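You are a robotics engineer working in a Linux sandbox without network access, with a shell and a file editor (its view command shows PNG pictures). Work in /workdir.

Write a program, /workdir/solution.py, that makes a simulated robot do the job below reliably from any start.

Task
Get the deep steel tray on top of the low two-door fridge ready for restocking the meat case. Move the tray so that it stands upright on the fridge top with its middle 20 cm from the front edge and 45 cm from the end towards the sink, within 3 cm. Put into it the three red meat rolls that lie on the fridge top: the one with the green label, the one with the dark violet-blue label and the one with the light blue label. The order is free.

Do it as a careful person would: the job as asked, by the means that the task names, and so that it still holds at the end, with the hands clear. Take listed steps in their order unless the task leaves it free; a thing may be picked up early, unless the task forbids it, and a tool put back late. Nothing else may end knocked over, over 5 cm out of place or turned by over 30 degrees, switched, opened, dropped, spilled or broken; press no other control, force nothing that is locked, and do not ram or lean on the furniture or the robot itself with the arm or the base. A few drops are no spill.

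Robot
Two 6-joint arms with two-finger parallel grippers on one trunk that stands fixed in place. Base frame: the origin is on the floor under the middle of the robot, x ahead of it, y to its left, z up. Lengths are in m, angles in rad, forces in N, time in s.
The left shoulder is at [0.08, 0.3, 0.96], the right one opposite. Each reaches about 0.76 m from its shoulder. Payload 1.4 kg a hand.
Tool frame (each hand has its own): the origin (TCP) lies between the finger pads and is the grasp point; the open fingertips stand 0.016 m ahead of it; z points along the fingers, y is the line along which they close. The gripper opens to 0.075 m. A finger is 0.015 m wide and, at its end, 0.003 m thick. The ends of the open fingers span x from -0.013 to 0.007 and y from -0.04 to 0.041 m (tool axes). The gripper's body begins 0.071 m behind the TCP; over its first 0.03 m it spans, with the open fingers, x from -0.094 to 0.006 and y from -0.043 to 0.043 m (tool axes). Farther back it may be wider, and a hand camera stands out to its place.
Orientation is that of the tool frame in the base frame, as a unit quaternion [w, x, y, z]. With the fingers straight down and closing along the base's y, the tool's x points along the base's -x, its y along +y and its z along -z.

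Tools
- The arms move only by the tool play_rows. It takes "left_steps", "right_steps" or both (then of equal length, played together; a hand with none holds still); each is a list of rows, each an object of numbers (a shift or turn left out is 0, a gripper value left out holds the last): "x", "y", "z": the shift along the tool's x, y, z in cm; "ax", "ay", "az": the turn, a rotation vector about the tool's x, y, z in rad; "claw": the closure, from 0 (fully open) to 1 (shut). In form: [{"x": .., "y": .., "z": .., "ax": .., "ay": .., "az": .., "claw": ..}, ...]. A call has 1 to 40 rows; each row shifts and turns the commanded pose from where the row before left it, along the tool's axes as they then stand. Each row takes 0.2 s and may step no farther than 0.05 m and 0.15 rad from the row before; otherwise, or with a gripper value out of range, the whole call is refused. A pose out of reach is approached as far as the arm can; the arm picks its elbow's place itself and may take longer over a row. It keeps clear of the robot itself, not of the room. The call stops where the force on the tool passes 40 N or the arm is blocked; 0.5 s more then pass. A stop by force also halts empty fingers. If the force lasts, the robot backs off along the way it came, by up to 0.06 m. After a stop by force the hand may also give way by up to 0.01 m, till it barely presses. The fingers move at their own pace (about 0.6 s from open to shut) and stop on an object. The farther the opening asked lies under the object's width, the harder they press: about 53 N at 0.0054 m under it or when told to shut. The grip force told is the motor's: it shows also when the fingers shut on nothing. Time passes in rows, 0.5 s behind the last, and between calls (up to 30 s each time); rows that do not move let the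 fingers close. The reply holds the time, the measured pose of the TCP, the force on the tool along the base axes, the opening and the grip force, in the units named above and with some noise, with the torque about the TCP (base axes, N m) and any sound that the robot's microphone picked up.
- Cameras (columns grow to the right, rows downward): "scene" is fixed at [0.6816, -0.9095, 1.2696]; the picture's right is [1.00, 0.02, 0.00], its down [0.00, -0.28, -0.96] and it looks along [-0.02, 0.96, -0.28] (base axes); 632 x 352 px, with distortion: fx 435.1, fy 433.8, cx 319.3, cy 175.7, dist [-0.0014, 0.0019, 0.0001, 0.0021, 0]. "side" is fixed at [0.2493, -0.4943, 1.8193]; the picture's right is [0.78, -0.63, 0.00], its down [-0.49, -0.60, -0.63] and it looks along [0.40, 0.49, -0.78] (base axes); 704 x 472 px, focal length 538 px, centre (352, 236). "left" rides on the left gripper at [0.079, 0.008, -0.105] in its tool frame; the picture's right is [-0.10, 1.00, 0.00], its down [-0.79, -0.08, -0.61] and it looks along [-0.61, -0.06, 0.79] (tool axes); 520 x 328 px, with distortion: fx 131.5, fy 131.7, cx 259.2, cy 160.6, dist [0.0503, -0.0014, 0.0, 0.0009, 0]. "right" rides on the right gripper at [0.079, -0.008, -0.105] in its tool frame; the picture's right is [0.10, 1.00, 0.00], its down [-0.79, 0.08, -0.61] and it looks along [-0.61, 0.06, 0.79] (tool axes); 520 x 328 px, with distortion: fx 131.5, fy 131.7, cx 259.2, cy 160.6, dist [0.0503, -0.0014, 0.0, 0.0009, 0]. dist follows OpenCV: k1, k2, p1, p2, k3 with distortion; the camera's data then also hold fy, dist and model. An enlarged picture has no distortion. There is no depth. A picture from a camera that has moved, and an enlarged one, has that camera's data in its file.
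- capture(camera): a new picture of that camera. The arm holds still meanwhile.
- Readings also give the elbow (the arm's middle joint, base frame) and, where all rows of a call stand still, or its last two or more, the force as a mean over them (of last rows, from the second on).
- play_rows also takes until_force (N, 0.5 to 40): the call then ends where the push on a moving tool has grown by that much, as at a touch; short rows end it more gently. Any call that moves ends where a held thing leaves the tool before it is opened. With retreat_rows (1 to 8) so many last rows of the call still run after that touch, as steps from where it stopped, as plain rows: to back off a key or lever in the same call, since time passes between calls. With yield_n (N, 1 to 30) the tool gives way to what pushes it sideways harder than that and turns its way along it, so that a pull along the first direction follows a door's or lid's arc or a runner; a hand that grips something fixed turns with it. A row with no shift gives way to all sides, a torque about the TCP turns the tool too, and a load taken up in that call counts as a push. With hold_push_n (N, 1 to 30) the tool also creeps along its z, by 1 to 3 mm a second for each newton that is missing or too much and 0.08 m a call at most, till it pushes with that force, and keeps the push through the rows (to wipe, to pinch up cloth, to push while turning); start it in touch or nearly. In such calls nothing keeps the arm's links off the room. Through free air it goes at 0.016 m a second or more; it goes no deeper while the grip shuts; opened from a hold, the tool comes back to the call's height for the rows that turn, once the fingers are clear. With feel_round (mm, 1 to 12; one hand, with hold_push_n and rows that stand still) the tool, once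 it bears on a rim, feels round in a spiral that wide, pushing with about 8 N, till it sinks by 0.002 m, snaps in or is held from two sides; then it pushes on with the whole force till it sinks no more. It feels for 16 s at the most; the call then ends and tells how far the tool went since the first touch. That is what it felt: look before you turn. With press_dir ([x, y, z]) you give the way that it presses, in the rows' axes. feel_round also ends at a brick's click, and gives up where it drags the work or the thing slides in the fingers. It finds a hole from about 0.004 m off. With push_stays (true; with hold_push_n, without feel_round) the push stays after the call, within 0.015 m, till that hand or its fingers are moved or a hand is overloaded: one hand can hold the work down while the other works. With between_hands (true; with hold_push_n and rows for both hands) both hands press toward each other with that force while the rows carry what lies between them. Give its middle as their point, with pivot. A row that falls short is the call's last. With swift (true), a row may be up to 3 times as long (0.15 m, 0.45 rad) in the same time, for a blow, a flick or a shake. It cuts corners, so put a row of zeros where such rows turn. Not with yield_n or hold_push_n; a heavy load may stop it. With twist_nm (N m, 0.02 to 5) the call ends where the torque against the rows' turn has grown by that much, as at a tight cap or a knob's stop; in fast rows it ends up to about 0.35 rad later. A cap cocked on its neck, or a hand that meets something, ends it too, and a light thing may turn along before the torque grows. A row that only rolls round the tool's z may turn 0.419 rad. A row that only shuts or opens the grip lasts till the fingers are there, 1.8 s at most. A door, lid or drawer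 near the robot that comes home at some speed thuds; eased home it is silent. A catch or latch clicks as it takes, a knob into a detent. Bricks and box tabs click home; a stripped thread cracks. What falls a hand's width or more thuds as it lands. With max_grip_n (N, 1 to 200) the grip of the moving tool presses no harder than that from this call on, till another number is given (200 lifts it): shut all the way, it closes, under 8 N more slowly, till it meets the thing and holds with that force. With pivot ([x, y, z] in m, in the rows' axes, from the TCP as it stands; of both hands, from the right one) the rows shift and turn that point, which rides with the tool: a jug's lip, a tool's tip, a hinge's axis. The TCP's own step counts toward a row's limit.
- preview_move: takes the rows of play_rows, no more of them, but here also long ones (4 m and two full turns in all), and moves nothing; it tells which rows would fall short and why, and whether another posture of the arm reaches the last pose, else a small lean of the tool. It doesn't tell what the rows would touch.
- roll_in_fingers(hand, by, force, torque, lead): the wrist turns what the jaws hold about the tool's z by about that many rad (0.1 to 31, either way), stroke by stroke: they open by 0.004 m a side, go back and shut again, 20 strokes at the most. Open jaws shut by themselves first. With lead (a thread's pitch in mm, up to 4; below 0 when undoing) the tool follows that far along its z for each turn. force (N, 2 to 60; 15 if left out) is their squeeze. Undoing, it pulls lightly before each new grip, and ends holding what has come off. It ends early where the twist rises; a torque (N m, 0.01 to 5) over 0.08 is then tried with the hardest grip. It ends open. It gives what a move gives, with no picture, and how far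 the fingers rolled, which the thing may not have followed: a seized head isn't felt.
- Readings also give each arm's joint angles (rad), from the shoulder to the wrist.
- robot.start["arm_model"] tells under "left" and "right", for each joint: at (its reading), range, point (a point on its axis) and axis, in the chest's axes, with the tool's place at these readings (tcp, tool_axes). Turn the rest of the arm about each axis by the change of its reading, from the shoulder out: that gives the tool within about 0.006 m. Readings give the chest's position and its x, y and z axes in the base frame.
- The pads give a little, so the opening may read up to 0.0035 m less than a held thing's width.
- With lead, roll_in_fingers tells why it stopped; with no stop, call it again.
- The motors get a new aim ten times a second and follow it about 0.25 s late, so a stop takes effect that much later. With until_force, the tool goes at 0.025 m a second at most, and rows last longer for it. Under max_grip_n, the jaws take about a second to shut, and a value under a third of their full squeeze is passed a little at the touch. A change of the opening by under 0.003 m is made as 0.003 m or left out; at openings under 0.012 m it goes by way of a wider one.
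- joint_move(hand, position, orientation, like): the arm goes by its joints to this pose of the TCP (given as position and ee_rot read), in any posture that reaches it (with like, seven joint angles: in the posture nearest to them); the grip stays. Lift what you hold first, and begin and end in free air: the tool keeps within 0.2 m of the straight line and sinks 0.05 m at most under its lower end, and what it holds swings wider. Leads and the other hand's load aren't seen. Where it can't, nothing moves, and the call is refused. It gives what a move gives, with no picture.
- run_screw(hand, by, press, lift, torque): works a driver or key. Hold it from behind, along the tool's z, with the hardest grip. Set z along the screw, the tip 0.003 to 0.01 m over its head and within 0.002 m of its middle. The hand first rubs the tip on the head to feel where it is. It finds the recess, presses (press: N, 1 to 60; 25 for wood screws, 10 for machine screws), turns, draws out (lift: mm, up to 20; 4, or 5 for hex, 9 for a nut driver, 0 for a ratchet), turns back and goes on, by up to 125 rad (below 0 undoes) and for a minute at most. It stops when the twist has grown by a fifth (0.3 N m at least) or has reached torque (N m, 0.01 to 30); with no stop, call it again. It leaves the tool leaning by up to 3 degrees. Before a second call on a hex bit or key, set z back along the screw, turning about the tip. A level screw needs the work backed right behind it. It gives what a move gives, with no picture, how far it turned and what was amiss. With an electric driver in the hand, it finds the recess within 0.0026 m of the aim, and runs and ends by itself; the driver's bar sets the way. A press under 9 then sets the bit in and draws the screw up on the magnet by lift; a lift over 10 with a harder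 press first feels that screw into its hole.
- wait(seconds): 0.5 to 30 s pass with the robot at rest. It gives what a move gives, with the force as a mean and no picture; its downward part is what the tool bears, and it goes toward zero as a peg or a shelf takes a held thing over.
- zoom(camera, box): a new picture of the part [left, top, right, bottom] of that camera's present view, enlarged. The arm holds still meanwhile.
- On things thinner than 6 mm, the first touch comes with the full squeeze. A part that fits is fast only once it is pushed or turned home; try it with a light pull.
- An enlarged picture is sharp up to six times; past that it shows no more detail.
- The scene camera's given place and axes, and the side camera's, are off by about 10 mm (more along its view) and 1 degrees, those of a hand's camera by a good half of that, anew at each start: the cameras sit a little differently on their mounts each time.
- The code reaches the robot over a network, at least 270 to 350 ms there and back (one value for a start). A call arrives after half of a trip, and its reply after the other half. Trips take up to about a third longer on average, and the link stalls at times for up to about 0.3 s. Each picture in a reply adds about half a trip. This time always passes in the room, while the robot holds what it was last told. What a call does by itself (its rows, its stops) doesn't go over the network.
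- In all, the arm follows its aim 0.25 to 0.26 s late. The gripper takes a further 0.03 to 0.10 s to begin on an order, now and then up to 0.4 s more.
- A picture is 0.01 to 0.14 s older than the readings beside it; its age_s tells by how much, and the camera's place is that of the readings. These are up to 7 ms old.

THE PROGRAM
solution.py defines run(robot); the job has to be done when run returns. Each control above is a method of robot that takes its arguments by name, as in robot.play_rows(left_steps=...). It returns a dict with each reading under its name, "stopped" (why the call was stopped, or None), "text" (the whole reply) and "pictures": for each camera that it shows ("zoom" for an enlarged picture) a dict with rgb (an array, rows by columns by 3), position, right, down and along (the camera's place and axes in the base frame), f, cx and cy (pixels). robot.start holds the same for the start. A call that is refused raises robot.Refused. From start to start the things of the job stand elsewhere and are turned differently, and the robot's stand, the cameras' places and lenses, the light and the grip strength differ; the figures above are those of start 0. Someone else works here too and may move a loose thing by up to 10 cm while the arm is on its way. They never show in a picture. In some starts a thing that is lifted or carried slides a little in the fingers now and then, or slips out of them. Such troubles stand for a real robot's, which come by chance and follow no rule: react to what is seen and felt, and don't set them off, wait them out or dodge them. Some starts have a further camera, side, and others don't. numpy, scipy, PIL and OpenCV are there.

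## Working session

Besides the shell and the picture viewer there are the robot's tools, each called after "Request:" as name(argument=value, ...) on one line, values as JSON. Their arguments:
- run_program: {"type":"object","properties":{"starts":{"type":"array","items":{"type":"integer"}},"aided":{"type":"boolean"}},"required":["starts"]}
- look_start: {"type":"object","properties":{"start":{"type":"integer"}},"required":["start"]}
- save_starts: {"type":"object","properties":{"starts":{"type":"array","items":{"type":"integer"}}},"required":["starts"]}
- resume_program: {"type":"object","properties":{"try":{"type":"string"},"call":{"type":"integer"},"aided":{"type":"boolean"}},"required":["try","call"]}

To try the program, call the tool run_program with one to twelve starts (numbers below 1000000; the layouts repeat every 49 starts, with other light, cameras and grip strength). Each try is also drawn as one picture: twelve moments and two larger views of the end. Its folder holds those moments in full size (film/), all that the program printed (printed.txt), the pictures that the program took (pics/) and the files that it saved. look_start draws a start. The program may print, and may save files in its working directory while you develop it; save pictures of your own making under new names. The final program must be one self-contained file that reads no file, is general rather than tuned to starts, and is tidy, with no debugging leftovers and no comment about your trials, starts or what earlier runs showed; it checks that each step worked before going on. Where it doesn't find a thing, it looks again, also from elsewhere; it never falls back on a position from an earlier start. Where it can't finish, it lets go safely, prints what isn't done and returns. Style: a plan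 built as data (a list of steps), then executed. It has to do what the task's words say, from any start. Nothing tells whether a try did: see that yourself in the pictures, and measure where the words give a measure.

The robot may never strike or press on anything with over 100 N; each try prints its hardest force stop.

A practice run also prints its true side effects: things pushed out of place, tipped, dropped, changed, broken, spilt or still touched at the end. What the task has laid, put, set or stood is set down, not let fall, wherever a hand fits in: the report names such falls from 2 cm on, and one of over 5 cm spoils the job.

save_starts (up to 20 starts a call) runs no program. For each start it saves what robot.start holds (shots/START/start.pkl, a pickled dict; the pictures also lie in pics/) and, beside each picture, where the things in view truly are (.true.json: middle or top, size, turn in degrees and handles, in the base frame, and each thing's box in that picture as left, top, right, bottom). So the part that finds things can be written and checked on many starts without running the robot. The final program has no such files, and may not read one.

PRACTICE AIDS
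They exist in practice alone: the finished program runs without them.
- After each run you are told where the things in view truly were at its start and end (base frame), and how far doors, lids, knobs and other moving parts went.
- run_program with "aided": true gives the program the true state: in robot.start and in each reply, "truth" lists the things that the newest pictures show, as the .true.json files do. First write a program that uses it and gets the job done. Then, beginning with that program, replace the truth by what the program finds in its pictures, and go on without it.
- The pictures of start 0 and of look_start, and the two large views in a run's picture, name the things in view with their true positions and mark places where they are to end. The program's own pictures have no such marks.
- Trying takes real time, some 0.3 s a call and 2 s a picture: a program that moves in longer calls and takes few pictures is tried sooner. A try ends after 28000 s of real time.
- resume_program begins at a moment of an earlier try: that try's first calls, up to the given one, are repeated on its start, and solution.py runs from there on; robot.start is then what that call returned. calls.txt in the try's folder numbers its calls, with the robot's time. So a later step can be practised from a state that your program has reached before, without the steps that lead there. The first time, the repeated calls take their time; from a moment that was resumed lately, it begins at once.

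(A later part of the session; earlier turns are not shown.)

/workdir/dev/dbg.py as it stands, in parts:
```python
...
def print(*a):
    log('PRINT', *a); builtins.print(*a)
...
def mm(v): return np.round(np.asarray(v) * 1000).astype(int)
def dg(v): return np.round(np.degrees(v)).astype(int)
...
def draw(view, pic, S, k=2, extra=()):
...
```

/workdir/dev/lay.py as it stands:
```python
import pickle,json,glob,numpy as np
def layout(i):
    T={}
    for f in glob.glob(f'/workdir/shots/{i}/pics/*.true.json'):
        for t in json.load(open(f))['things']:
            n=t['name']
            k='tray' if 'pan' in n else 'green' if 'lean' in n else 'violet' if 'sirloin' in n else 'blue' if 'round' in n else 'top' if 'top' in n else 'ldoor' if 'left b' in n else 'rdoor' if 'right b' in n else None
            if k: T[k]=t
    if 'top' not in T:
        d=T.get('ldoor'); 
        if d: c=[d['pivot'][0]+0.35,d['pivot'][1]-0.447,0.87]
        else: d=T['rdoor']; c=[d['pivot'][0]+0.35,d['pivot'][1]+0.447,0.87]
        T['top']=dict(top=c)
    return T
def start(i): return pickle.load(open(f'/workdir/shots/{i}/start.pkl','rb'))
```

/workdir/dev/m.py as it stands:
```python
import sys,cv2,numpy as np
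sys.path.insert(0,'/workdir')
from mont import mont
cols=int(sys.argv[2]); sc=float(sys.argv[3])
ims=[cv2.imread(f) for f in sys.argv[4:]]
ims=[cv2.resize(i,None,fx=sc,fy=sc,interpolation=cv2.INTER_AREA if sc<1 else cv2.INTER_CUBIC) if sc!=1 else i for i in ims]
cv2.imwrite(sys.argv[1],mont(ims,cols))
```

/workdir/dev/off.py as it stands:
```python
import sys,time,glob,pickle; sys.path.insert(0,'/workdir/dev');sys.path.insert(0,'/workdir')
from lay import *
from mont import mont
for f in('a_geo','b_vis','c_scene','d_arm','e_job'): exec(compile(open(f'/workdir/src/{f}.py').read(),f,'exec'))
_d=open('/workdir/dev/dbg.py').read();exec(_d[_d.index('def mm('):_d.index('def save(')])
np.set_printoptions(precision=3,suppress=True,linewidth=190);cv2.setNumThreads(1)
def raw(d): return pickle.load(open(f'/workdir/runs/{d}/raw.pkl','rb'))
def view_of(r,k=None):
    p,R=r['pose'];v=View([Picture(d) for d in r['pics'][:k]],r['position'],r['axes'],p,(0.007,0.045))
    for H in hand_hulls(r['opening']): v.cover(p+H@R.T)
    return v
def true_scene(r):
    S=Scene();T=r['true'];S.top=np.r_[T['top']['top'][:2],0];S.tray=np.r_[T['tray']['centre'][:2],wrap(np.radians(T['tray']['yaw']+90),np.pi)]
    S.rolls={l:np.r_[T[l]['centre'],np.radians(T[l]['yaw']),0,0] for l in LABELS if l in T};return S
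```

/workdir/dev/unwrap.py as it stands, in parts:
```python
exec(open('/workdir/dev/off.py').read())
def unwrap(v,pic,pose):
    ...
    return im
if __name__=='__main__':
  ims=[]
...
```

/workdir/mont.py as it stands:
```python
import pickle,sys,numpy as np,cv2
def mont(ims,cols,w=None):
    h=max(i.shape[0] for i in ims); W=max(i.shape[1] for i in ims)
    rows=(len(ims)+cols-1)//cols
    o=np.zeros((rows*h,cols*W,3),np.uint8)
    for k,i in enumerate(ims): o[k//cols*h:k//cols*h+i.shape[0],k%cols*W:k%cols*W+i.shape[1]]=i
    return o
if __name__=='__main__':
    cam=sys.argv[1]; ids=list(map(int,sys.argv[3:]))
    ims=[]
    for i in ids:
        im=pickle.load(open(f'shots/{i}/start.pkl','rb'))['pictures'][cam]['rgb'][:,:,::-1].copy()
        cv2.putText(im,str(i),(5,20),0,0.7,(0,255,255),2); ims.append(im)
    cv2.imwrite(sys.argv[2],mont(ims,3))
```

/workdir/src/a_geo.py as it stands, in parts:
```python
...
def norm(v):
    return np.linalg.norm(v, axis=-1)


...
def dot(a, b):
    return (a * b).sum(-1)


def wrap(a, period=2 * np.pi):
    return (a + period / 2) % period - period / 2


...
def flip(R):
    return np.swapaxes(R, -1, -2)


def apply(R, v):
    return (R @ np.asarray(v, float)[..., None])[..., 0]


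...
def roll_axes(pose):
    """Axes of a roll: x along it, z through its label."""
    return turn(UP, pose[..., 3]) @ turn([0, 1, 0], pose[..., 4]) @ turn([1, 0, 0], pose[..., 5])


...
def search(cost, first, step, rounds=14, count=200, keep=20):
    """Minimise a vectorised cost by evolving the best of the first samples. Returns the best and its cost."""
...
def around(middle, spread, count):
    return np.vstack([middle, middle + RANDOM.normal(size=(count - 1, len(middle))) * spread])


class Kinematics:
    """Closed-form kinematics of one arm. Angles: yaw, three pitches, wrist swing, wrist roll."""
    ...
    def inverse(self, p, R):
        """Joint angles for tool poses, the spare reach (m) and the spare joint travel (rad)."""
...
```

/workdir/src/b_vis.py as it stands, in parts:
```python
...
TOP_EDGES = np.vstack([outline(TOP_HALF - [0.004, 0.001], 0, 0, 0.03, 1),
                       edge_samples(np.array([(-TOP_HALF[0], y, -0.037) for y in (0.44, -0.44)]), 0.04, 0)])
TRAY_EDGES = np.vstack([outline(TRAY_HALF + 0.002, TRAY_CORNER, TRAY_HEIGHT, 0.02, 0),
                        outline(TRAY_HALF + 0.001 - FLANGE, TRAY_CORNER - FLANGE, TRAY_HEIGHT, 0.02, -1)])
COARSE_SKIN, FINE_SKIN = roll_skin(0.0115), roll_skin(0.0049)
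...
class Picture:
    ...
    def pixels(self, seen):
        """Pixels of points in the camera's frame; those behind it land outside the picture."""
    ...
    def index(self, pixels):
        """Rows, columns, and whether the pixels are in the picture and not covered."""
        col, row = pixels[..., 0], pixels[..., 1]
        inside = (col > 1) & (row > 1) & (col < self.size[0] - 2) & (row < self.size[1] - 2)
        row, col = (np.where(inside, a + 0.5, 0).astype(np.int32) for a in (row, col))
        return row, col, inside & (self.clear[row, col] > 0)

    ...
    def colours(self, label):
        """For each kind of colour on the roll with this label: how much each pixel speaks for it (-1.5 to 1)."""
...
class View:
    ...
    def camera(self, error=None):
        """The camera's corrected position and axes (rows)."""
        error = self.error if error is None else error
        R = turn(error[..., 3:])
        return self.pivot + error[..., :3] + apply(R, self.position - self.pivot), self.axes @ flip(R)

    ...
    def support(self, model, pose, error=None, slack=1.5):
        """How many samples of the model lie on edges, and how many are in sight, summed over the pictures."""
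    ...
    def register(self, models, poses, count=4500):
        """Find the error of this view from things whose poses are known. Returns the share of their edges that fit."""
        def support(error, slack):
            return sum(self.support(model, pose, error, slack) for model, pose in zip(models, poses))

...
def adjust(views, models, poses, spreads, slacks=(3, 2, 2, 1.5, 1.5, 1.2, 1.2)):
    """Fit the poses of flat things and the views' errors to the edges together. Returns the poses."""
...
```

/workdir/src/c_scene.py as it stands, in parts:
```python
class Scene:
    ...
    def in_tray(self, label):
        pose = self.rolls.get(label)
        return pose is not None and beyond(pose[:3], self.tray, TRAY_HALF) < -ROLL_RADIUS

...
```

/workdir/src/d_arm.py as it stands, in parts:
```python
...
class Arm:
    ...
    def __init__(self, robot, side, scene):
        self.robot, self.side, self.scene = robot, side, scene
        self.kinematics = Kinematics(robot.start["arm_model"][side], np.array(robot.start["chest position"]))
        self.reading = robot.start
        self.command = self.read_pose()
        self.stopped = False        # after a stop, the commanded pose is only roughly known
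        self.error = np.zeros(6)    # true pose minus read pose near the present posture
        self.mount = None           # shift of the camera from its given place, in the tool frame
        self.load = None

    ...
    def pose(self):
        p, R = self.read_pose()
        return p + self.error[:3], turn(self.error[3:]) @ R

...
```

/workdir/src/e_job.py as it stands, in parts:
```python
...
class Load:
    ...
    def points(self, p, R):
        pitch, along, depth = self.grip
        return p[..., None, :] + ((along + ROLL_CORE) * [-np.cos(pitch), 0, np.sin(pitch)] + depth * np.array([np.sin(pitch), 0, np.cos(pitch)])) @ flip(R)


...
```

Request:
run_program(starts=[24,26,5,33], aided=true)

```text
start 24: the program ran to its end; ended at 848 s after 331 calls; force stops 0; side effects: none; picture: runs/015_start24/film.png
truly, at the start (base frame, m): steel pan middle [0.527, 0.27, 0.92], turned -90.0 degrees; bench fridge top top [0.698, 0.13, 0.87], turned -90.0 degrees; one-pound lean beef roll middle [0.599, -0.224, 0.901], turned -101.0 degrees; one-pound ground sirloin roll middle [0.425, -0.113, 0.901], turned 135.0 degrees; one-pound ground round roll middle [0.819, -0.228, 0.901], turned 114.0 degrees; left bench fridge door middle [0.37, 0.353, 0.546], turned to 0.0 degrees (shut 0.0, open 105.0); right bench fridge door middle [0.37, -0.093, 0.546], turned to 0.0 degrees (shut 0.0, open 105.0)
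truly, at the end (base frame, m): steel pan middle [0.542, 0.126, 0.92], turned -99.0 degrees; bench fridge top top [0.698, 0.13, 0.87], turned -90.0 degrees; one-pound lean beef roll middle [0.52, 0.03, 0.905], turned 172.0 degrees; one-pound ground sirloin roll middle [0.574, 0.205, 0.905], turned -173.0 degrees; one-pound ground round roll middle [0.819, -0.227, 0.901], turned 113.0 degrees
truly, parts that move: left bench fridge door turns from 0 (shut) to 105 (open) degrees: 0 at the start, 0 to 0 on the way, 0 at the end; right bench fridge door turns from 0 (shut) to 105 (open) degrees: 0 at the start, 0 to 0 on the way, 0 at the end
While putting the roll with the light blue label into the tray: the right hand finds no way down
While putting the roll with the light blue label into the tray: the right hand finds no way down
While putting the roll with the light blue label into the tray: the right hand finds no way down
While putting the roll with the light blue label into the tray: the right hand finds no way down
While putting the roll with the light blue label into the tray: the right hand finds no way down
While putting the roll with the light blue label into the tray: the right hand finds no way down
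While putting the roll with the light blue label into the tray: the right hand finds no way down
While putting the roll with the light blue label into the tray: the right hand finds no way down
While putting the roll with the light blue label into the tray: the right hand finds no way down
While putting the roll with the light blue label into the tray: the right hand finds no way down
While putting the roll with the light blue label into the tray: the right hand finds no way down
While putting the roll with the light blue label into the tray: the right hand finds no way down
While putting the roll with the light blue label into the tray: the right hand finds no way down
While putting the roll with the light blue label into the tray: the right hand finds no way down
Not done: putting the roll with the light blue label into the tray

start 26: the program ran to its end; ended at 586 s after 259 calls; force stops 0; side effects: none; picture: runs/015_start26/film.png
truly, at the start (base frame, m): steel pan middle [0.671, 0.212, 0.92], turned -90.0 degrees; bench fridge top top [0.748, 0.18, 0.87], turned -90.0 degrees; one-pound lean beef roll middle [0.508, -0.136, 0.901], turned 95.0 degrees; one-pound ground sirloin roll middle [0.435, 0.057, 0.901], turned 76.0 degrees; one-pound ground round roll middle [0.813, -0.105, 0.901], turned -107.0 degrees; left bench fridge door middle [0.42, 0.403, 0.546], turned to 0.0 degrees (shut 0.0, open 105.0); right bench fridge door middle [0.42, -0.043, 0.546], turned to 0.0 degrees (shut 0.0, open 105.0)
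truly, at the end (base frame, m): steel pan middle [0.602, 0.187, 0.92], turned -88.0 degrees; bench fridge top top [0.748, 0.18, 0.87], turned -90.0 degrees; one-pound lean beef roll middle [0.593, 0.287, 0.905], turned -178.0 degrees; one-pound ground sirloin roll middle [0.593, 0.141, 0.905], turned 167.0 degrees; one-pound ground round roll middle [0.622, 0.209, 0.905], turned 176.0 degrees
truly, parts that move: left bench fridge door turns from 0 (shut) to 105 (open) degrees: 0 at the start, 0 to 0 on the way, 0 at the end; right bench fridge door turns from 0 (shut) to 105 (open) degrees: 0 at the start, 0 to 0 on the way, 0 at the end
The tray is at its place with the three rolls in it.

start 5: the program ran to its end; ended at 486 s after 222 calls; force stops 0; side effects: none; picture: runs/015_start5/film.png
truly, at the start (base frame, m): steel pan middle [0.594, 0.349, 0.92], turned -90.0 degrees; bench fridge top top [0.698, 0.13, 0.87], turned -90.0 degrees; one-pound lean beef roll middle [0.604, -0.205, 0.901], turned -105.0 degrees; one-pound ground sirloin roll middle [0.431, -0.196, 0.901], turned -167.0 degrees; one-pound ground round roll middle [0.836, -0.222, 0.901], turned 9.0 degrees; left bench fridge door middle [0.37, 0.353, 0.546], turned to 0.0 degrees (shut 0.0, open 105.0); right bench fridge door middle [0.37, -0.093, 0.546], turned to 0.0 degrees (shut 0.0, open 105.0)
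truly, at the end (base frame, m): steel pan middle [0.541, 0.129, 0.92], turned -93.0 degrees; bench fridge top top [0.698, 0.13, 0.87], turned -90.0 degrees; one-pound lean beef roll middle [0.534, 0.036, 0.905], turned 177.0 degrees; one-pound ground sirloin roll middle [0.543, 0.21, 0.905], turned 174.0 degrees; one-pound ground round roll middle [0.538, 0.119, 0.905], turned -5.0 degrees
truly, parts that move: left bench fridge door turns from 0 (shut) to 105 (open) degrees: 0 at the start, 0 to 0 on the way, 0 at the end; right bench fridge door turns from 0 (shut) to 105 (open) degrees: 0 at the start, 0 to 0 on the way, 0 at the end
While setting the tray at its place: the left arm was stopped: out of reach
The tray is at its place with the three rolls in it.

start 33: the program ran to its end; ended at 395 s after 193 calls; force stops 0; side effects: none; picture: runs/015_start33/film.png
truly, at the start (base frame, m): steel pan middle [0.618, 0.292, 0.92], turned -90.0 degrees; bench fridge top top [0.698, 0.13, 0.87], turned -90.0 degrees; one-pound lean beef roll middle [0.476, -0.253, 0.901], turned -168.0 degrees; one-pound ground sirloin roll middle [0.477, -0.057, 0.901], turned -89.0 degrees; one-pound ground round roll middle [0.644, -0.163, 0.901], turned 120.0 degrees; left bench fridge door middle [0.37, 0.353, 0.546], turned to 0.0 degrees (shut 0.0, open 105.0); right bench fridge door middle [0.37, -0.093, 0.546], turned to 0.0 degrees (shut 0.0, open 105.0)
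truly, at the end (base frame, m): steel pan middle [0.546, 0.138, 0.92], turned -82.0 degrees; bench fridge top top [0.698, 0.13, 0.87], turned -90.0 degrees; one-pound lean beef roll middle [0.55, 0.052, 0.905], turned 35.0 degrees; one-pound ground sirloin roll middle [0.524, 0.23, 0.905], turned 19.0 degrees; one-pound ground round roll middle [0.532, 0.15, 0.905], turned -167.0 degrees
truly, parts that move: left bench fridge door turns from 0 (shut) to 105 (open) degrees: 0 at the start, 0 to 0 on the way, 0 at the end; right bench fridge door turns from 0 (shut) to 105 (open) degrees: 0 at the start, 0 to 0 on the way, 0 at the end
The tray is at its place with the three rolls in it.
```

```bash
cd /workdir && cut -c1-210 runs/015_start24/log.txt | head -46; echo; cut -c1-210 runs/015_start5/log.txt | sed -n '28,80p'
```

```text
   12   grip left 0.0 34.8
   26   grip right 0.0 35.4
   26 SURVEY d01 #1  tray[523 266]0e[-4 -4]0 g[ 599 -227]-102,s18,q0.43e[ 0 -3  0]-1 v[ 424 -118]136,s10,q0.42e[-1 -5  0]1 l[ 818 -233]113,s8,q0.41e[-1 -5 -1]-1 top e[-6 -4]0.0
   26 MOVE TRAY [482 300]
   40   tray d02 #2  tray[522 266]0e[-5 -4]0 0.60
   46   down left [3.465, -0.915, -1.118, -0.075, 0.124, 1.0] miss [1 0 3] 1 cmd [-1  0 -4]
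   49   grip left 0.0162 51.2
   49   tray d03 #3  tray[521 265]-1e[-4 -5]0 0.54
   54   slide [-39  35   0] [-39  37   0] [-1 -3 -3]
   57   open left [363 410 966] [ 1 -1 -3] 0.075
   66 SURVEY d04 #5  tray[477 293]-5e[-4 -4]-1 g[ 597 -228]-102,s14,q0.42e[-2 -4  1]-1 v[ 423 -118]135,s8,q0.41e[-2 -5  1]0 l[ 817 -233]114,s8,q0.40e[-2 -5 -1]0 
   66 TAKE left violet-blue IntoTray
   78   roll d05 #6  v[ 420 -115]134,s1,q0.50e[-5 -2  0]-1 arm [-2  4 -7] [ 3  0 -3]
   86   down left [0.494, -0.002, 0.0, -0.221, -0.008, 0.023, 0.091, 0.0, 0.24, 0.443] miss [ 1 -2  0] 0 cmd [ 2  0 -4]
   89   grip left 0.0628 51.1
   99   load #7 e[4 1 3] 2 foot [-49  49] 0.0628
   99   tray d06 #8  tray[476 290]-4e[-5 -7]0 0.60
  108   down left [0.023, 0.091, 0.0, 0.243, 0.442] miss [-3 -2  9] 1 cmd [10  7 12]
  112   open left [512 379 908] [1 1 3] 0.0748
  125 SURVEY d07 #10  tray[476 292]-4e[-4 -4]0 g[ 598 -228]-101,s18,q0.44e[-1 -4  1]0 v[504 376]-168,s-17,q0.42e[ 0 -1 -1]0 l[ 819 -232]114,s7,q0.42e[ 0 -4 -1]0 
  125 TAKE right green BesideTray
  147   roll d08 #11  g[ 640 -230]-100,s48,q0.59e[41 -6  0]1 arm [ -1 -12 -21] [-1  0 -1]
  151   roll d09 #12  g[ 627 -223]-97,s2,q0.58e[28  1  0]4 arm [-11  -6 -22] [1 3 4]
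  158   down right [0.539, 0.0, 0.0, 1.004, -0.363, 0.0, 0.0, 0.768, 0.0] miss [1 1 0] 0 cmd [ 4 -1 -5]
  161   grip right 0.0622 51.1
  168   load #13 e[-3 29 21] 0 foot [-52  51] 0.0622
  173   down right [0.0, 0.0, 0.768, 0.0] miss [ 1 -3 20] 2 cmd [5 8 0]
  176   open right [450   4 922] [ 1  0 -8] 0.0748
  190 SURVEY d10 #15  tray[476 292]-4e[-4 -4]0 g[451 -31]-134,s-29,q0.48e[-3  0 -1]1 v[504 375]-168,s-17,q0.41e[ 0 -2  0]0 l[ 823 -231]116,s2,q0.42e[ 4 -3 -2]2 
  190 TAKE left green IntoTray
  205   roll d11 #16  g[454 -42]-137,s21,q0.54e[  0 -11   0]-2 arm [-5 -7 -6] [ 3  1 -3]
  213   down left [0.236, -0.0, -0.0, 1.532, -0.222, 0.0, -0.094, 0.0, -0.026, -0.23] miss [0 0 5] 1 cmd [ 2  2 -8]
  216   grip left 0.0617 50.4
  224   load #17 e[ 4 -1 10] 1 foot [-45  45] 0.0617
  224   tray d12 #18  tray[476 291]-4e[-4 -5]0 0.59
  231   down left [0.0, -0.094, 0.0, -0.026, -0.23] miss [ 0  0 10] 1 cmd [ 5 -5  8]
  236   open left [470 195 914] [0 2 1] 0.0748
  249 SURVEY d13 #20  tray[476 292]-4e[-4 -4]0 g[466 195]177,s-16,q0.44e[ 0 -4 -3]0 v[502 374]-167,s-19,q0.41e[-2 -3  0]1 l[ 818 -233]114,s7,q0.40e[-1 -5 -1]0 
  249 STROKE? light blue
  273   roll d14 #21  l[ 837 -232]118,s22,q0.55e[18 -4  0]4 arm [  1 -15 -41] [-4  2 -1]
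  277   roll d15 #22  l[ 864 -209]114,s32,q0.39e[45 19  0]0 arm [-1 -1 -9] [ 1  1 -1]
  277 PRINT While putting the roll with the light blue label into the tray: the right hand finds no way down
  294 SURVEY d16 #24  tray[476 292]-4e[-4 -4]0 g[467 195]177,s-8,q0.44e[ 1 -4 -4]0 v[502 374]-168,s-17,q0.42e[-2 -3  1]0 l[ 821 -231]118,s5,q0.42e[ 2 -3 -2]4 
  294 STROKE? light blue
  309   roll d17 #25  l[ 950 -285]101,s-22,q0.58e[131 -57   0]-13 arm [  0   7 -23] [ 3 -3  0]
  309 PRINT While putting the roll with the light blue label into the tray: the right hand finds no way down

  210 SURVEY d09 #14  tray[491 300]-1e[ 4 -2]0 g[449   3]-134,s12,q0.44e[ 6 -2  1]1 v[492 382]177,s-72,q0.36e[ 5 -1  0]1 l[ 839 -224]10,s11,q0.45e[ 3 -2  0]1 
  210 TAKE left green IntoTray
  225   roll d10 #15  g[448   0]-134,s18,q0.60e[ 5 -5  0]1 arm [ 1 -5 -3] [ 2  1 -3]
  233   down left [0.249, 0.0, 0.0, -0.093, -0.169, 0.0, -0.096, 0.0, 0.016, -0.231] miss [ 0  1 -1] 0 cmd [ 1  3 -7]
  236   grip left 0.0615 58.2
  244   load #16 e[ 2 -1  0] 4 foot [-32  32] 0.0615
  244   tray d11 #17  tray[490 299]-1e[ 3 -3]0 0.57
  251   down left [0.0, -0.096, 0.0, 0.03, -0.231] miss [-1  3 11] 2 cmd [ 6 -3  9]
  255   open left [488 206 909] [-2  0 -2] 0.0751
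  269 SURVEY d12 #19  tray[490 300]-1e[ 3 -2]0 g[493 208]-179,s-6,q0.53e[ 9 -1 -6]2 v[492 383]177,s-74,q0.37e[ 5  0 -1]1 l[ 840 -224]10,s12,q0.46e[ 4 -2 -1]1 
  269 TAKE right light blue NoneType
  287   roll d13 #20  l[ 847 -225]9,s8,q0.44e[11 -3  0]0 arm [ 2 -5  8] [-1 -2  0]
  294   down right [1.1, 0.062, 0.012, 1.561, -0.8] miss [1 4 4] 1 cmd [ -1 -10 -14]
  297   grip right 0.0622 57.7
  302   slide [-99 -10   0] [-102  -14   -9] [-1  0 -1]
  304   open right [ 683 -232  897] [ 1 -2  1] 0.0748
  321 SURVEY d14 #22  tray[490 300]-1e[ 3 -2]0 g[493 208]-178,s-5,q0.52e[ 9 -1 -5]3 v[493 383]176,s-72,q0.37e[ 6  0 -3]0 l[ 729 -235]9,s7,q0.37e[ 1 -2  2]0 
  321 TAKE right light blue BesideTray
  337   roll d15 #23  l[ 727 -239]8,s-21,q0.45e[-1 -6  0]-1 arm [-6 -6  6] [-1 -2  1]
  345   down right [0.926, 0.0, -0.0, 0.081, -0.176, 0.0, 0.0, 0.793, -0.002] miss [1 0 0] 0 cmd [ -1  -5 -10]
  348   grip right 0.0615 58.1
  357   load #24 e[10  1 -8] -1 foot [-43  42] 0.0612
  362   down right [-0.0, -0.0, 0.793, -0.002] miss [-2 -6 -2] 0 cmd [19 14 30]
  366   open right [456   1 900] [-1 -1  2] 0.0751
  380 SURVEY d16 #26  tray[490 300]-1e[ 3 -2]0 g[493 208]-180,s-4,q0.53e[ 9 -1 -6]1 v[493 383]177,s-74,q0.36e[ 6  0 -2]1 l[447  -5]47,s10,q0.50e[ 4 -4  1]1 
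  380 TAKE left light blue IntoTray
  395   roll d17 #27  l[446  -4]48,s6,q0.63e[ 3 -3  0]2 arm [ 1 -1 -3] [ 1  1 -3]
  404   down left [0.27, 0.0, 0.0, -0.677, -0.187, -0.001, -0.015, 0.0, 0.029, -0.097] miss [ 0  1 -2] 0 cmd [ 1  3 -6]
  406   grip left 0.0615 58.0
  415   load #28 e[ 1  0 -1] 5 foot [-36  36] 0.0615
  415   tray d18 #29  tray[491 300]-1e[ 4 -2]0 0.59
  422   down left [-0.001, -0.015, 0.0, 0.019, -0.099] miss [-1  2 11] 1 cmd [ 5 -2  7]
  426   open left [488 286 904] [-1  1 -1] 0.0751
  439 SURVEY d19 #31  tray[490 300]-1e[ 3 -2]0 g[491 207]-179,s-3,q0.53e[ 7 -2 -4]2 v[493 381]175,s-69,q0.37e[ 6 -2 -1]-1 l[488 291]-3,s9,q0.60e[ 3 -1 -1]0 
  439 MOVE TRAY [549 127]
  452   tray d20 #32  tray[490 298]-1e[ 3 -4]0 0.65
  458   down left [1.486, 0.63, -0.841, 0.264, 0.037, 1.0] miss [ 0 -1  1] 1 cmd [-2  2 -5]
  461   grip left 0.0177 58.0
  461   tray d21 #33  tray[490 298]-1e[ 3 -4]0 0.63
  469   slide [  60 -171    0] [  60 -174    0] [-1  0 -1]
  472    ! left hand out of reach, approached as far as the arm can: row 1 (row 1: the arm can't take that pose from this posture; short by 0.0 m and 0.052 rad)
  472 PRINT While setting the tray at its place: the left arm was stopped: out of reach
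  485 SURVEY d22 #35  tray[544 126]-3e[ 3 -3]0 g[541  31]177,s11,q0.53e[ 7 -5 -1]0 v[550 208]174,s-72,q0.35e[ 7 -2 -2]0 l[541 116]-5,s5,q0.56e[ 3 -3  1]0 
  485 PRINT The tray is at its place with the three rolls in it.
  485 cpu 78
```

```bash
cd /workdir/runs/015_start24 && python3 ../../dev/m.py /tmp/m.png 2 0.8 d08*.jpg d09*.jpg d14*.jpg d15*.jpg d17*.jpg d01*.jpg
```

```text
(no output)
```

View /tmp/m.png

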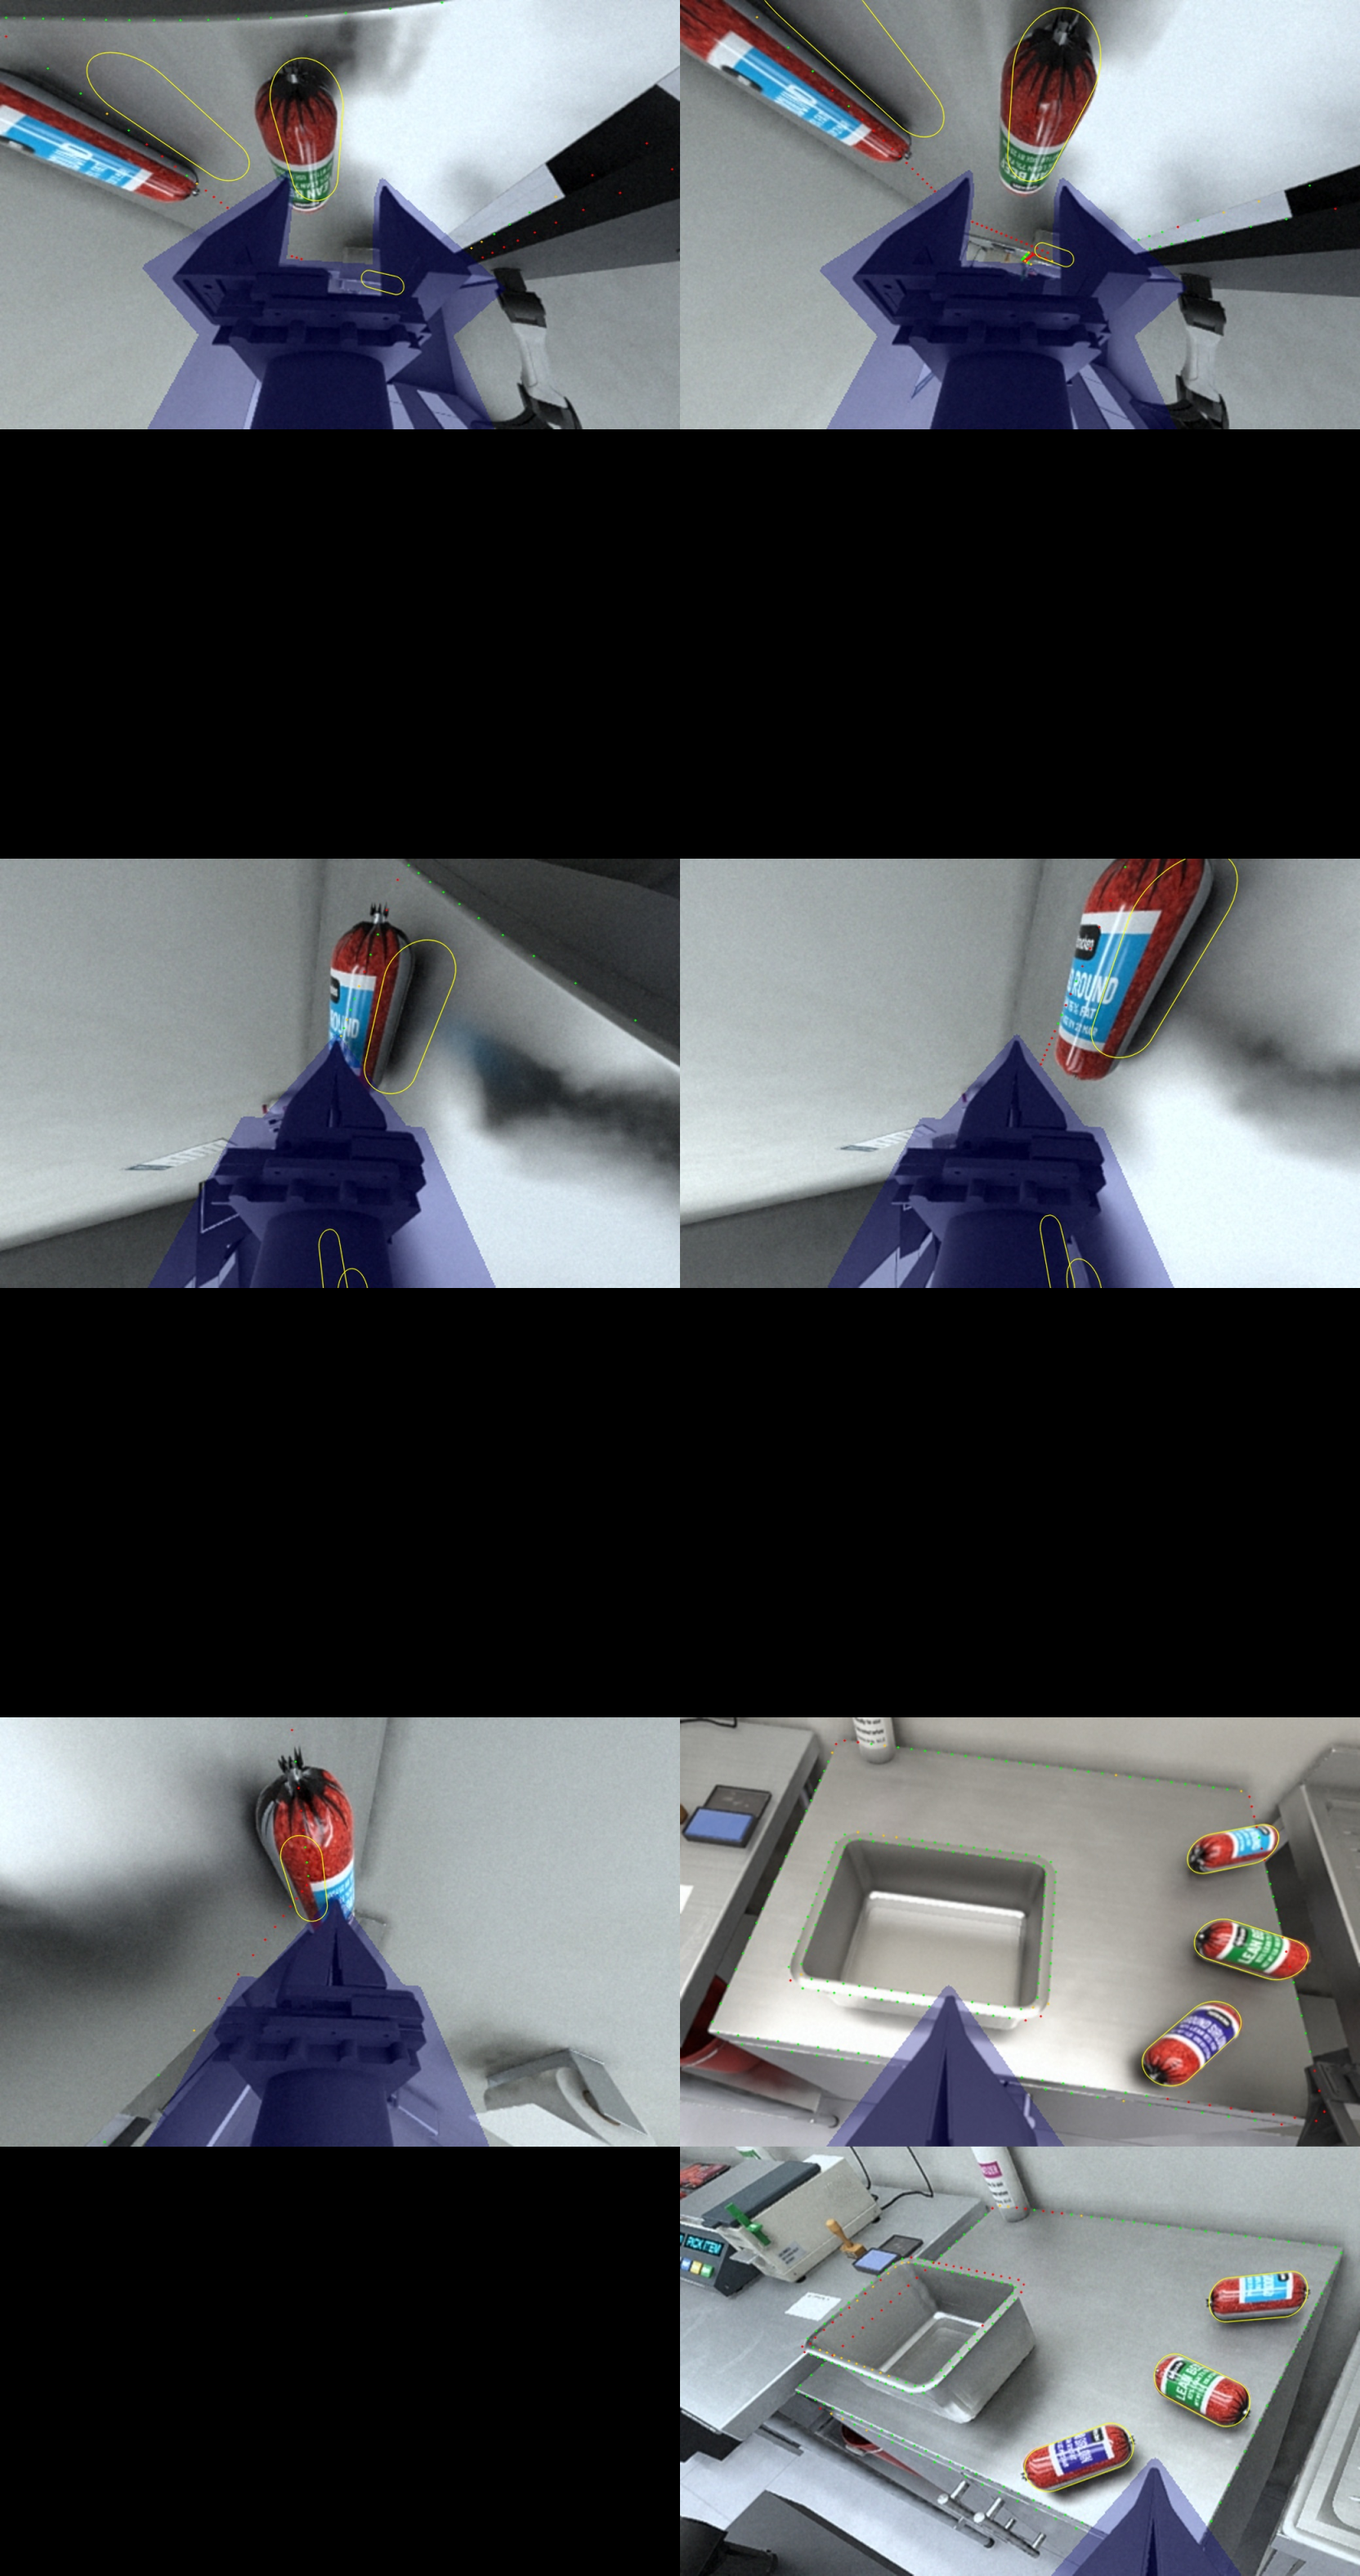

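```bash
cd /workdir && export OMP_NUM_THREADS=1 OPENBLAS_NUM_THREADS=1 && cat > dev/e7.py <<'E'
exec(open('/workdir/dev/off.py').read())
s0=start(0);K={s:Kinematics(s0['arm_model'][s],np.array(s0['chest position'])) for s in('left','right')}
def like(v,label,pose,spin,err,skin):
    position,axes=v.camera(err);P=np.tile(pose,(len(err),1));P[:,5]=spin
    A,off=roll_axes(P),P[:,:3]-position
    seen=skin.points@np.float32(flip(axes@A))+np.float32(apply(axes,off))[:,None]
    facing=np.float32(-apply(flip(A),off))@skin.normals.T-dot(skin.points,skin.normals)
    ang=np.maximum(facing,0)*skin.areas/dot(seen,seen)**1.5;pic=v.pictures[0]
    row,col,vis=pic.index(pic.pixels(seen))
    return (ang*vis*pic.colours(label)[skin.kinds,row,col]).sum(-1)/(.0093/norm(pose[:3]-v.position)**2)
def true_error(r):
    S=true_scene(r);v=view_of(r);v.spread=np.repeat([.015,.07],3)
    if len(r['pics'])>1:
        v.register([TOP_EDGES,TRAY_EDGES],[S.top,S.tray]);adjust([v],[TOP_EDGES,TRAY_EDGES],[S.top,S.tray],[[1e-5]*3]*2);return v,S,None
    near=sorted(S.rolls,key=lambda l:norm(S.rolls[l][:3]-r['pose'][0]));near=[l for l in near if norm(S.rolls[l][:3]-r['pose'][0])<.35 and not S.in_tray(l)]
    for l in near:
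        S.rolls[l][3]=r['scene'][2][l][3]-wrap(r['scene'][2][l][3]-S.rolls[l][3],np.pi);S.rolls[l][5]=r['scene'][2][l][5]
    def cost(x,skin,slack):
        e=x[:,:6];c=.5*norm(e/v.spread)**2-v.support(TOP_EDGES,S.top,e,slack)[0]-v.support(TRAY_EDGES,S.tray,e,slack)[0]*.5
        for k,l in enumerate(near): c=c-(150 if k==0 else 60)*like(v,l,S.rolls[l],S.rolls[l][5]+x[:,6]*(k==0),e,skin)
        return c
    sp=np.r_[v.spread,.2]
    x=min((search(partial(cost,skin=COARSE_SKIN,slack=4.),around(np.zeros(7),sp,1500),sp/2,rounds=14) for _ in range(2)),key=lambda t:t[1])[0]
    x,c=search(partial(cost,skin=FINE_SKIN,slack=2.),around(x,sp/8,100),sp/6,rounds=16,count=80)
    v.error=x[:6];return v,S,near[0]
if __name__=='__main__':
  d=sys.argv[1];R=raw(d);ims=[];last={}
  for k,r in enumerate(R[:int(sys.argv[2])]):
    if r['load']: continue
    q=K[r['side']].inverse(*r['pose'])[0]
    if len(r['pics'])>1:
        if last.get(r['side'],0)>=2: continue
        last[r['side']]=last.get(r['side'],0)+1
    v,S,l=true_error(r);Rt=r['pose'][1]
    print(k,r['side'],l,'q',dg(q),'shift',mm(v.error[:3]),'rot',dg(v.error[3:]),'| tool',mm(Rt.T@v.error[:3]),dg(Rt.T@v.error[3:]),'mount',mm(Rt.T@(r['position']-r['pose'][0])),flush=True)
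    if l: ims.append(draw(v,v.pictures[0],S,1))
  cv2.imwrite(f'/tmp/e7_{d}.png',mont(ims,3))
E
(python3 dev/e7.py 015_start24 36 > /tmp/o1 & python3 dev/e7.py 015_start26 50 > /tmp/o2; wait); cat /tmp/o1; echo; cat /tmp/o2
```

```text
0 left None q [-64 -31  87  95  52 111] shift [ 4 -2 -2] rot [ 5  0 -1] | tool [0 3 4] [1 1 5] mount [  75   12 -102]
1 right None q [-56 -27  96  95  60 111] shift [ 6 16 -8] rot [9 4 1] | tool [ -2 -12  15] [ 5 -1  8] mount [  72   -5 -109]
2 right None q [-56 -27  96  95  60 111] shift [ 4 16 -8] rot [9 4 1] | tool [ -3 -13  13] [5 0 8] mount [  72   -5 -109]
4 left None q [-64 -31  87  94  52 112] shift [ 5 -2 -1] rot [ 5  0 -1] | tool [1 3 4] [1 1 4] mount [  75   13 -102]
6 left violet-blue q [-49  50  22  80   2  -4] shift [ 2  7 -6] rot [ 3  0 -3] | tool [6 7 4] [-1  2  4] mount [  74   11 -102]
11 right green q [  4  46  30  84  20 -74] shift [-32  -7 -19] rot [ 1 11  1] | tool [17 34  4] [-10   0   3] mount [  71   -5 -109]
12 right green q [  3  48  25  77  27 -77] shift [-31  -2 -25] rot [ 2 11  2] | tool [12 38  6] [-10  -1   4] mount [  71   -5 -109]
16 left green q [-41  44  33  90  13 -86] shift [-4  4 -3] rot [ 3  1 -3] | tool [1 6 2] [-2  0  4] mount [  75   11 -102]
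21 right light blue q [  5  58  43   1  15 -94] shift [ -6  -6 -60] rot [ 0  2 -1] | tool [ 3 60  5] [-2  0  1] mount [  71   -5 -109]
22 right light blue q [  8  59  35   6  15 -91] shift [ -5  -8 -56] rot [-1  8  1] | tool [ 7 56  1] [-8 -1  2] mount [  71   -5 -108]
25 right light blue q [ 4 59 43  2 -6 93] shift [ -6  -3 -54] rot [-3 11 -2] | tool [ -4 -54   7] [11 -3 -3] mount [  72   -4 -109]
28 right light blue q [  5  58  44   2  14 -94] shift [ -9  -8 -60] rot [1 2 0] | tool [ 3 61  3] [-1 -1  1] mount [  71   -5 -109]
29 right light blue q [  9  61  37  -1  15 -89] shift [-15 -12 -59] rot [ 2 -3 -1] | tool [  8  61 -12] [3 1 0] mount [  71   -5 -109]
32 right light blue q [ 4 60 42  1 -8 93] shift [-10  -3 -55] rot [-1  8 -1] | tool [ -5 -56   2] [ 7 -2 -1] mount [  72   -4 -109]
35 right light blue q [  5  58  43   3  14 -95] shift [-10  -8 -62] rot [0 0 1] | tool [ 3 63  3] [ 0 -1  0] mount [  71   -6 -109]

0 left None q [-65 -31  88  95  53 111] shift [-2 -3  6] rot [-1 -2  0] | tool [ 3  4 -5] [-1  2 -1] mount [ 70   8 -99]
1 right None q [-56 -27  96  94  60 111] shift [3 2 2] rot [ 1 -2  0] | tool [4 0 2] [0 2 0] mount [  80   -5 -112]
2 left violet-blue q [-27  35  46  91 -25  76] shift [-3 -4 -3] rot [ 1 -3  1] | tool [-3 -2  4] [-3  2  1] mount [ 70   9 -99]
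4 left None q [-65 -30  87  95  52 111] shift [-2 -3  6] rot [-1 -2  0] | tool [ 3  4 -5] [-1  2 -1] mount [ 70   8 -99]
5 right None q [-56 -27  96  95  60 111] shift [3 1 2] rot [ 1 -2  0] | tool [3 0 2] [0 2 0] mount [  80   -5 -112]
10 left violet-blue q [-22  44  40  72 -31 -32] shift [-4 -6 -3] rot [ 1 -2  0] | tool [ 5 -3  6] [-1 -2  1] mount [ 70   9 -99]
15 left green q [-53  54  23  67  18  45] shift [-4 -7 -5] rot [-1 -2  1] | tool [-6 -6  3] [-2  0 -1] mount [ 70   9 -99]
20 right light blue q [ 12  58  43   3 -15  95] shift [ -1  -1 -10] rot [-2  0  1] | tool [ -1 -10   1] [ 0  0 -2] mount [  79   -4 -111]
23 right light blue q [ 16  56  42  11   7 -95] shift [ 5  0 -9] rot [-1  1  0] | tool [2 7 7] [-1  0  0] mount [  80   -6 -112]
26 right light blue q [  8  55  36  33  34 -71] shift [-1 -2 -3] rot [-1  0  0] | tool [ 3  2 -1] [0 1 0] mount [  80   -6 -112]
29 right light blue q [  4  58  28  64  34 110] shift [ 4 -4  3] rot [1 1 1] | tool [-2  5 -3] [1 1 0] mount [  79   -5 -112]
30 right light blue q [ 14  53  27  62  21 -60] shift [ 3  1 -4] rot [0 1 3] | tool [ 1 -1  5] [-2 -1 -1] mount [  80   -5 -112]
34 left light blue q [-38  45  30  87  24 -84] shift [ 2 -7  2] rot [ 0 -1  0] | tool [ 4 -7 -2] [ 1 -1  0] mount [ 69   9 -99]
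```

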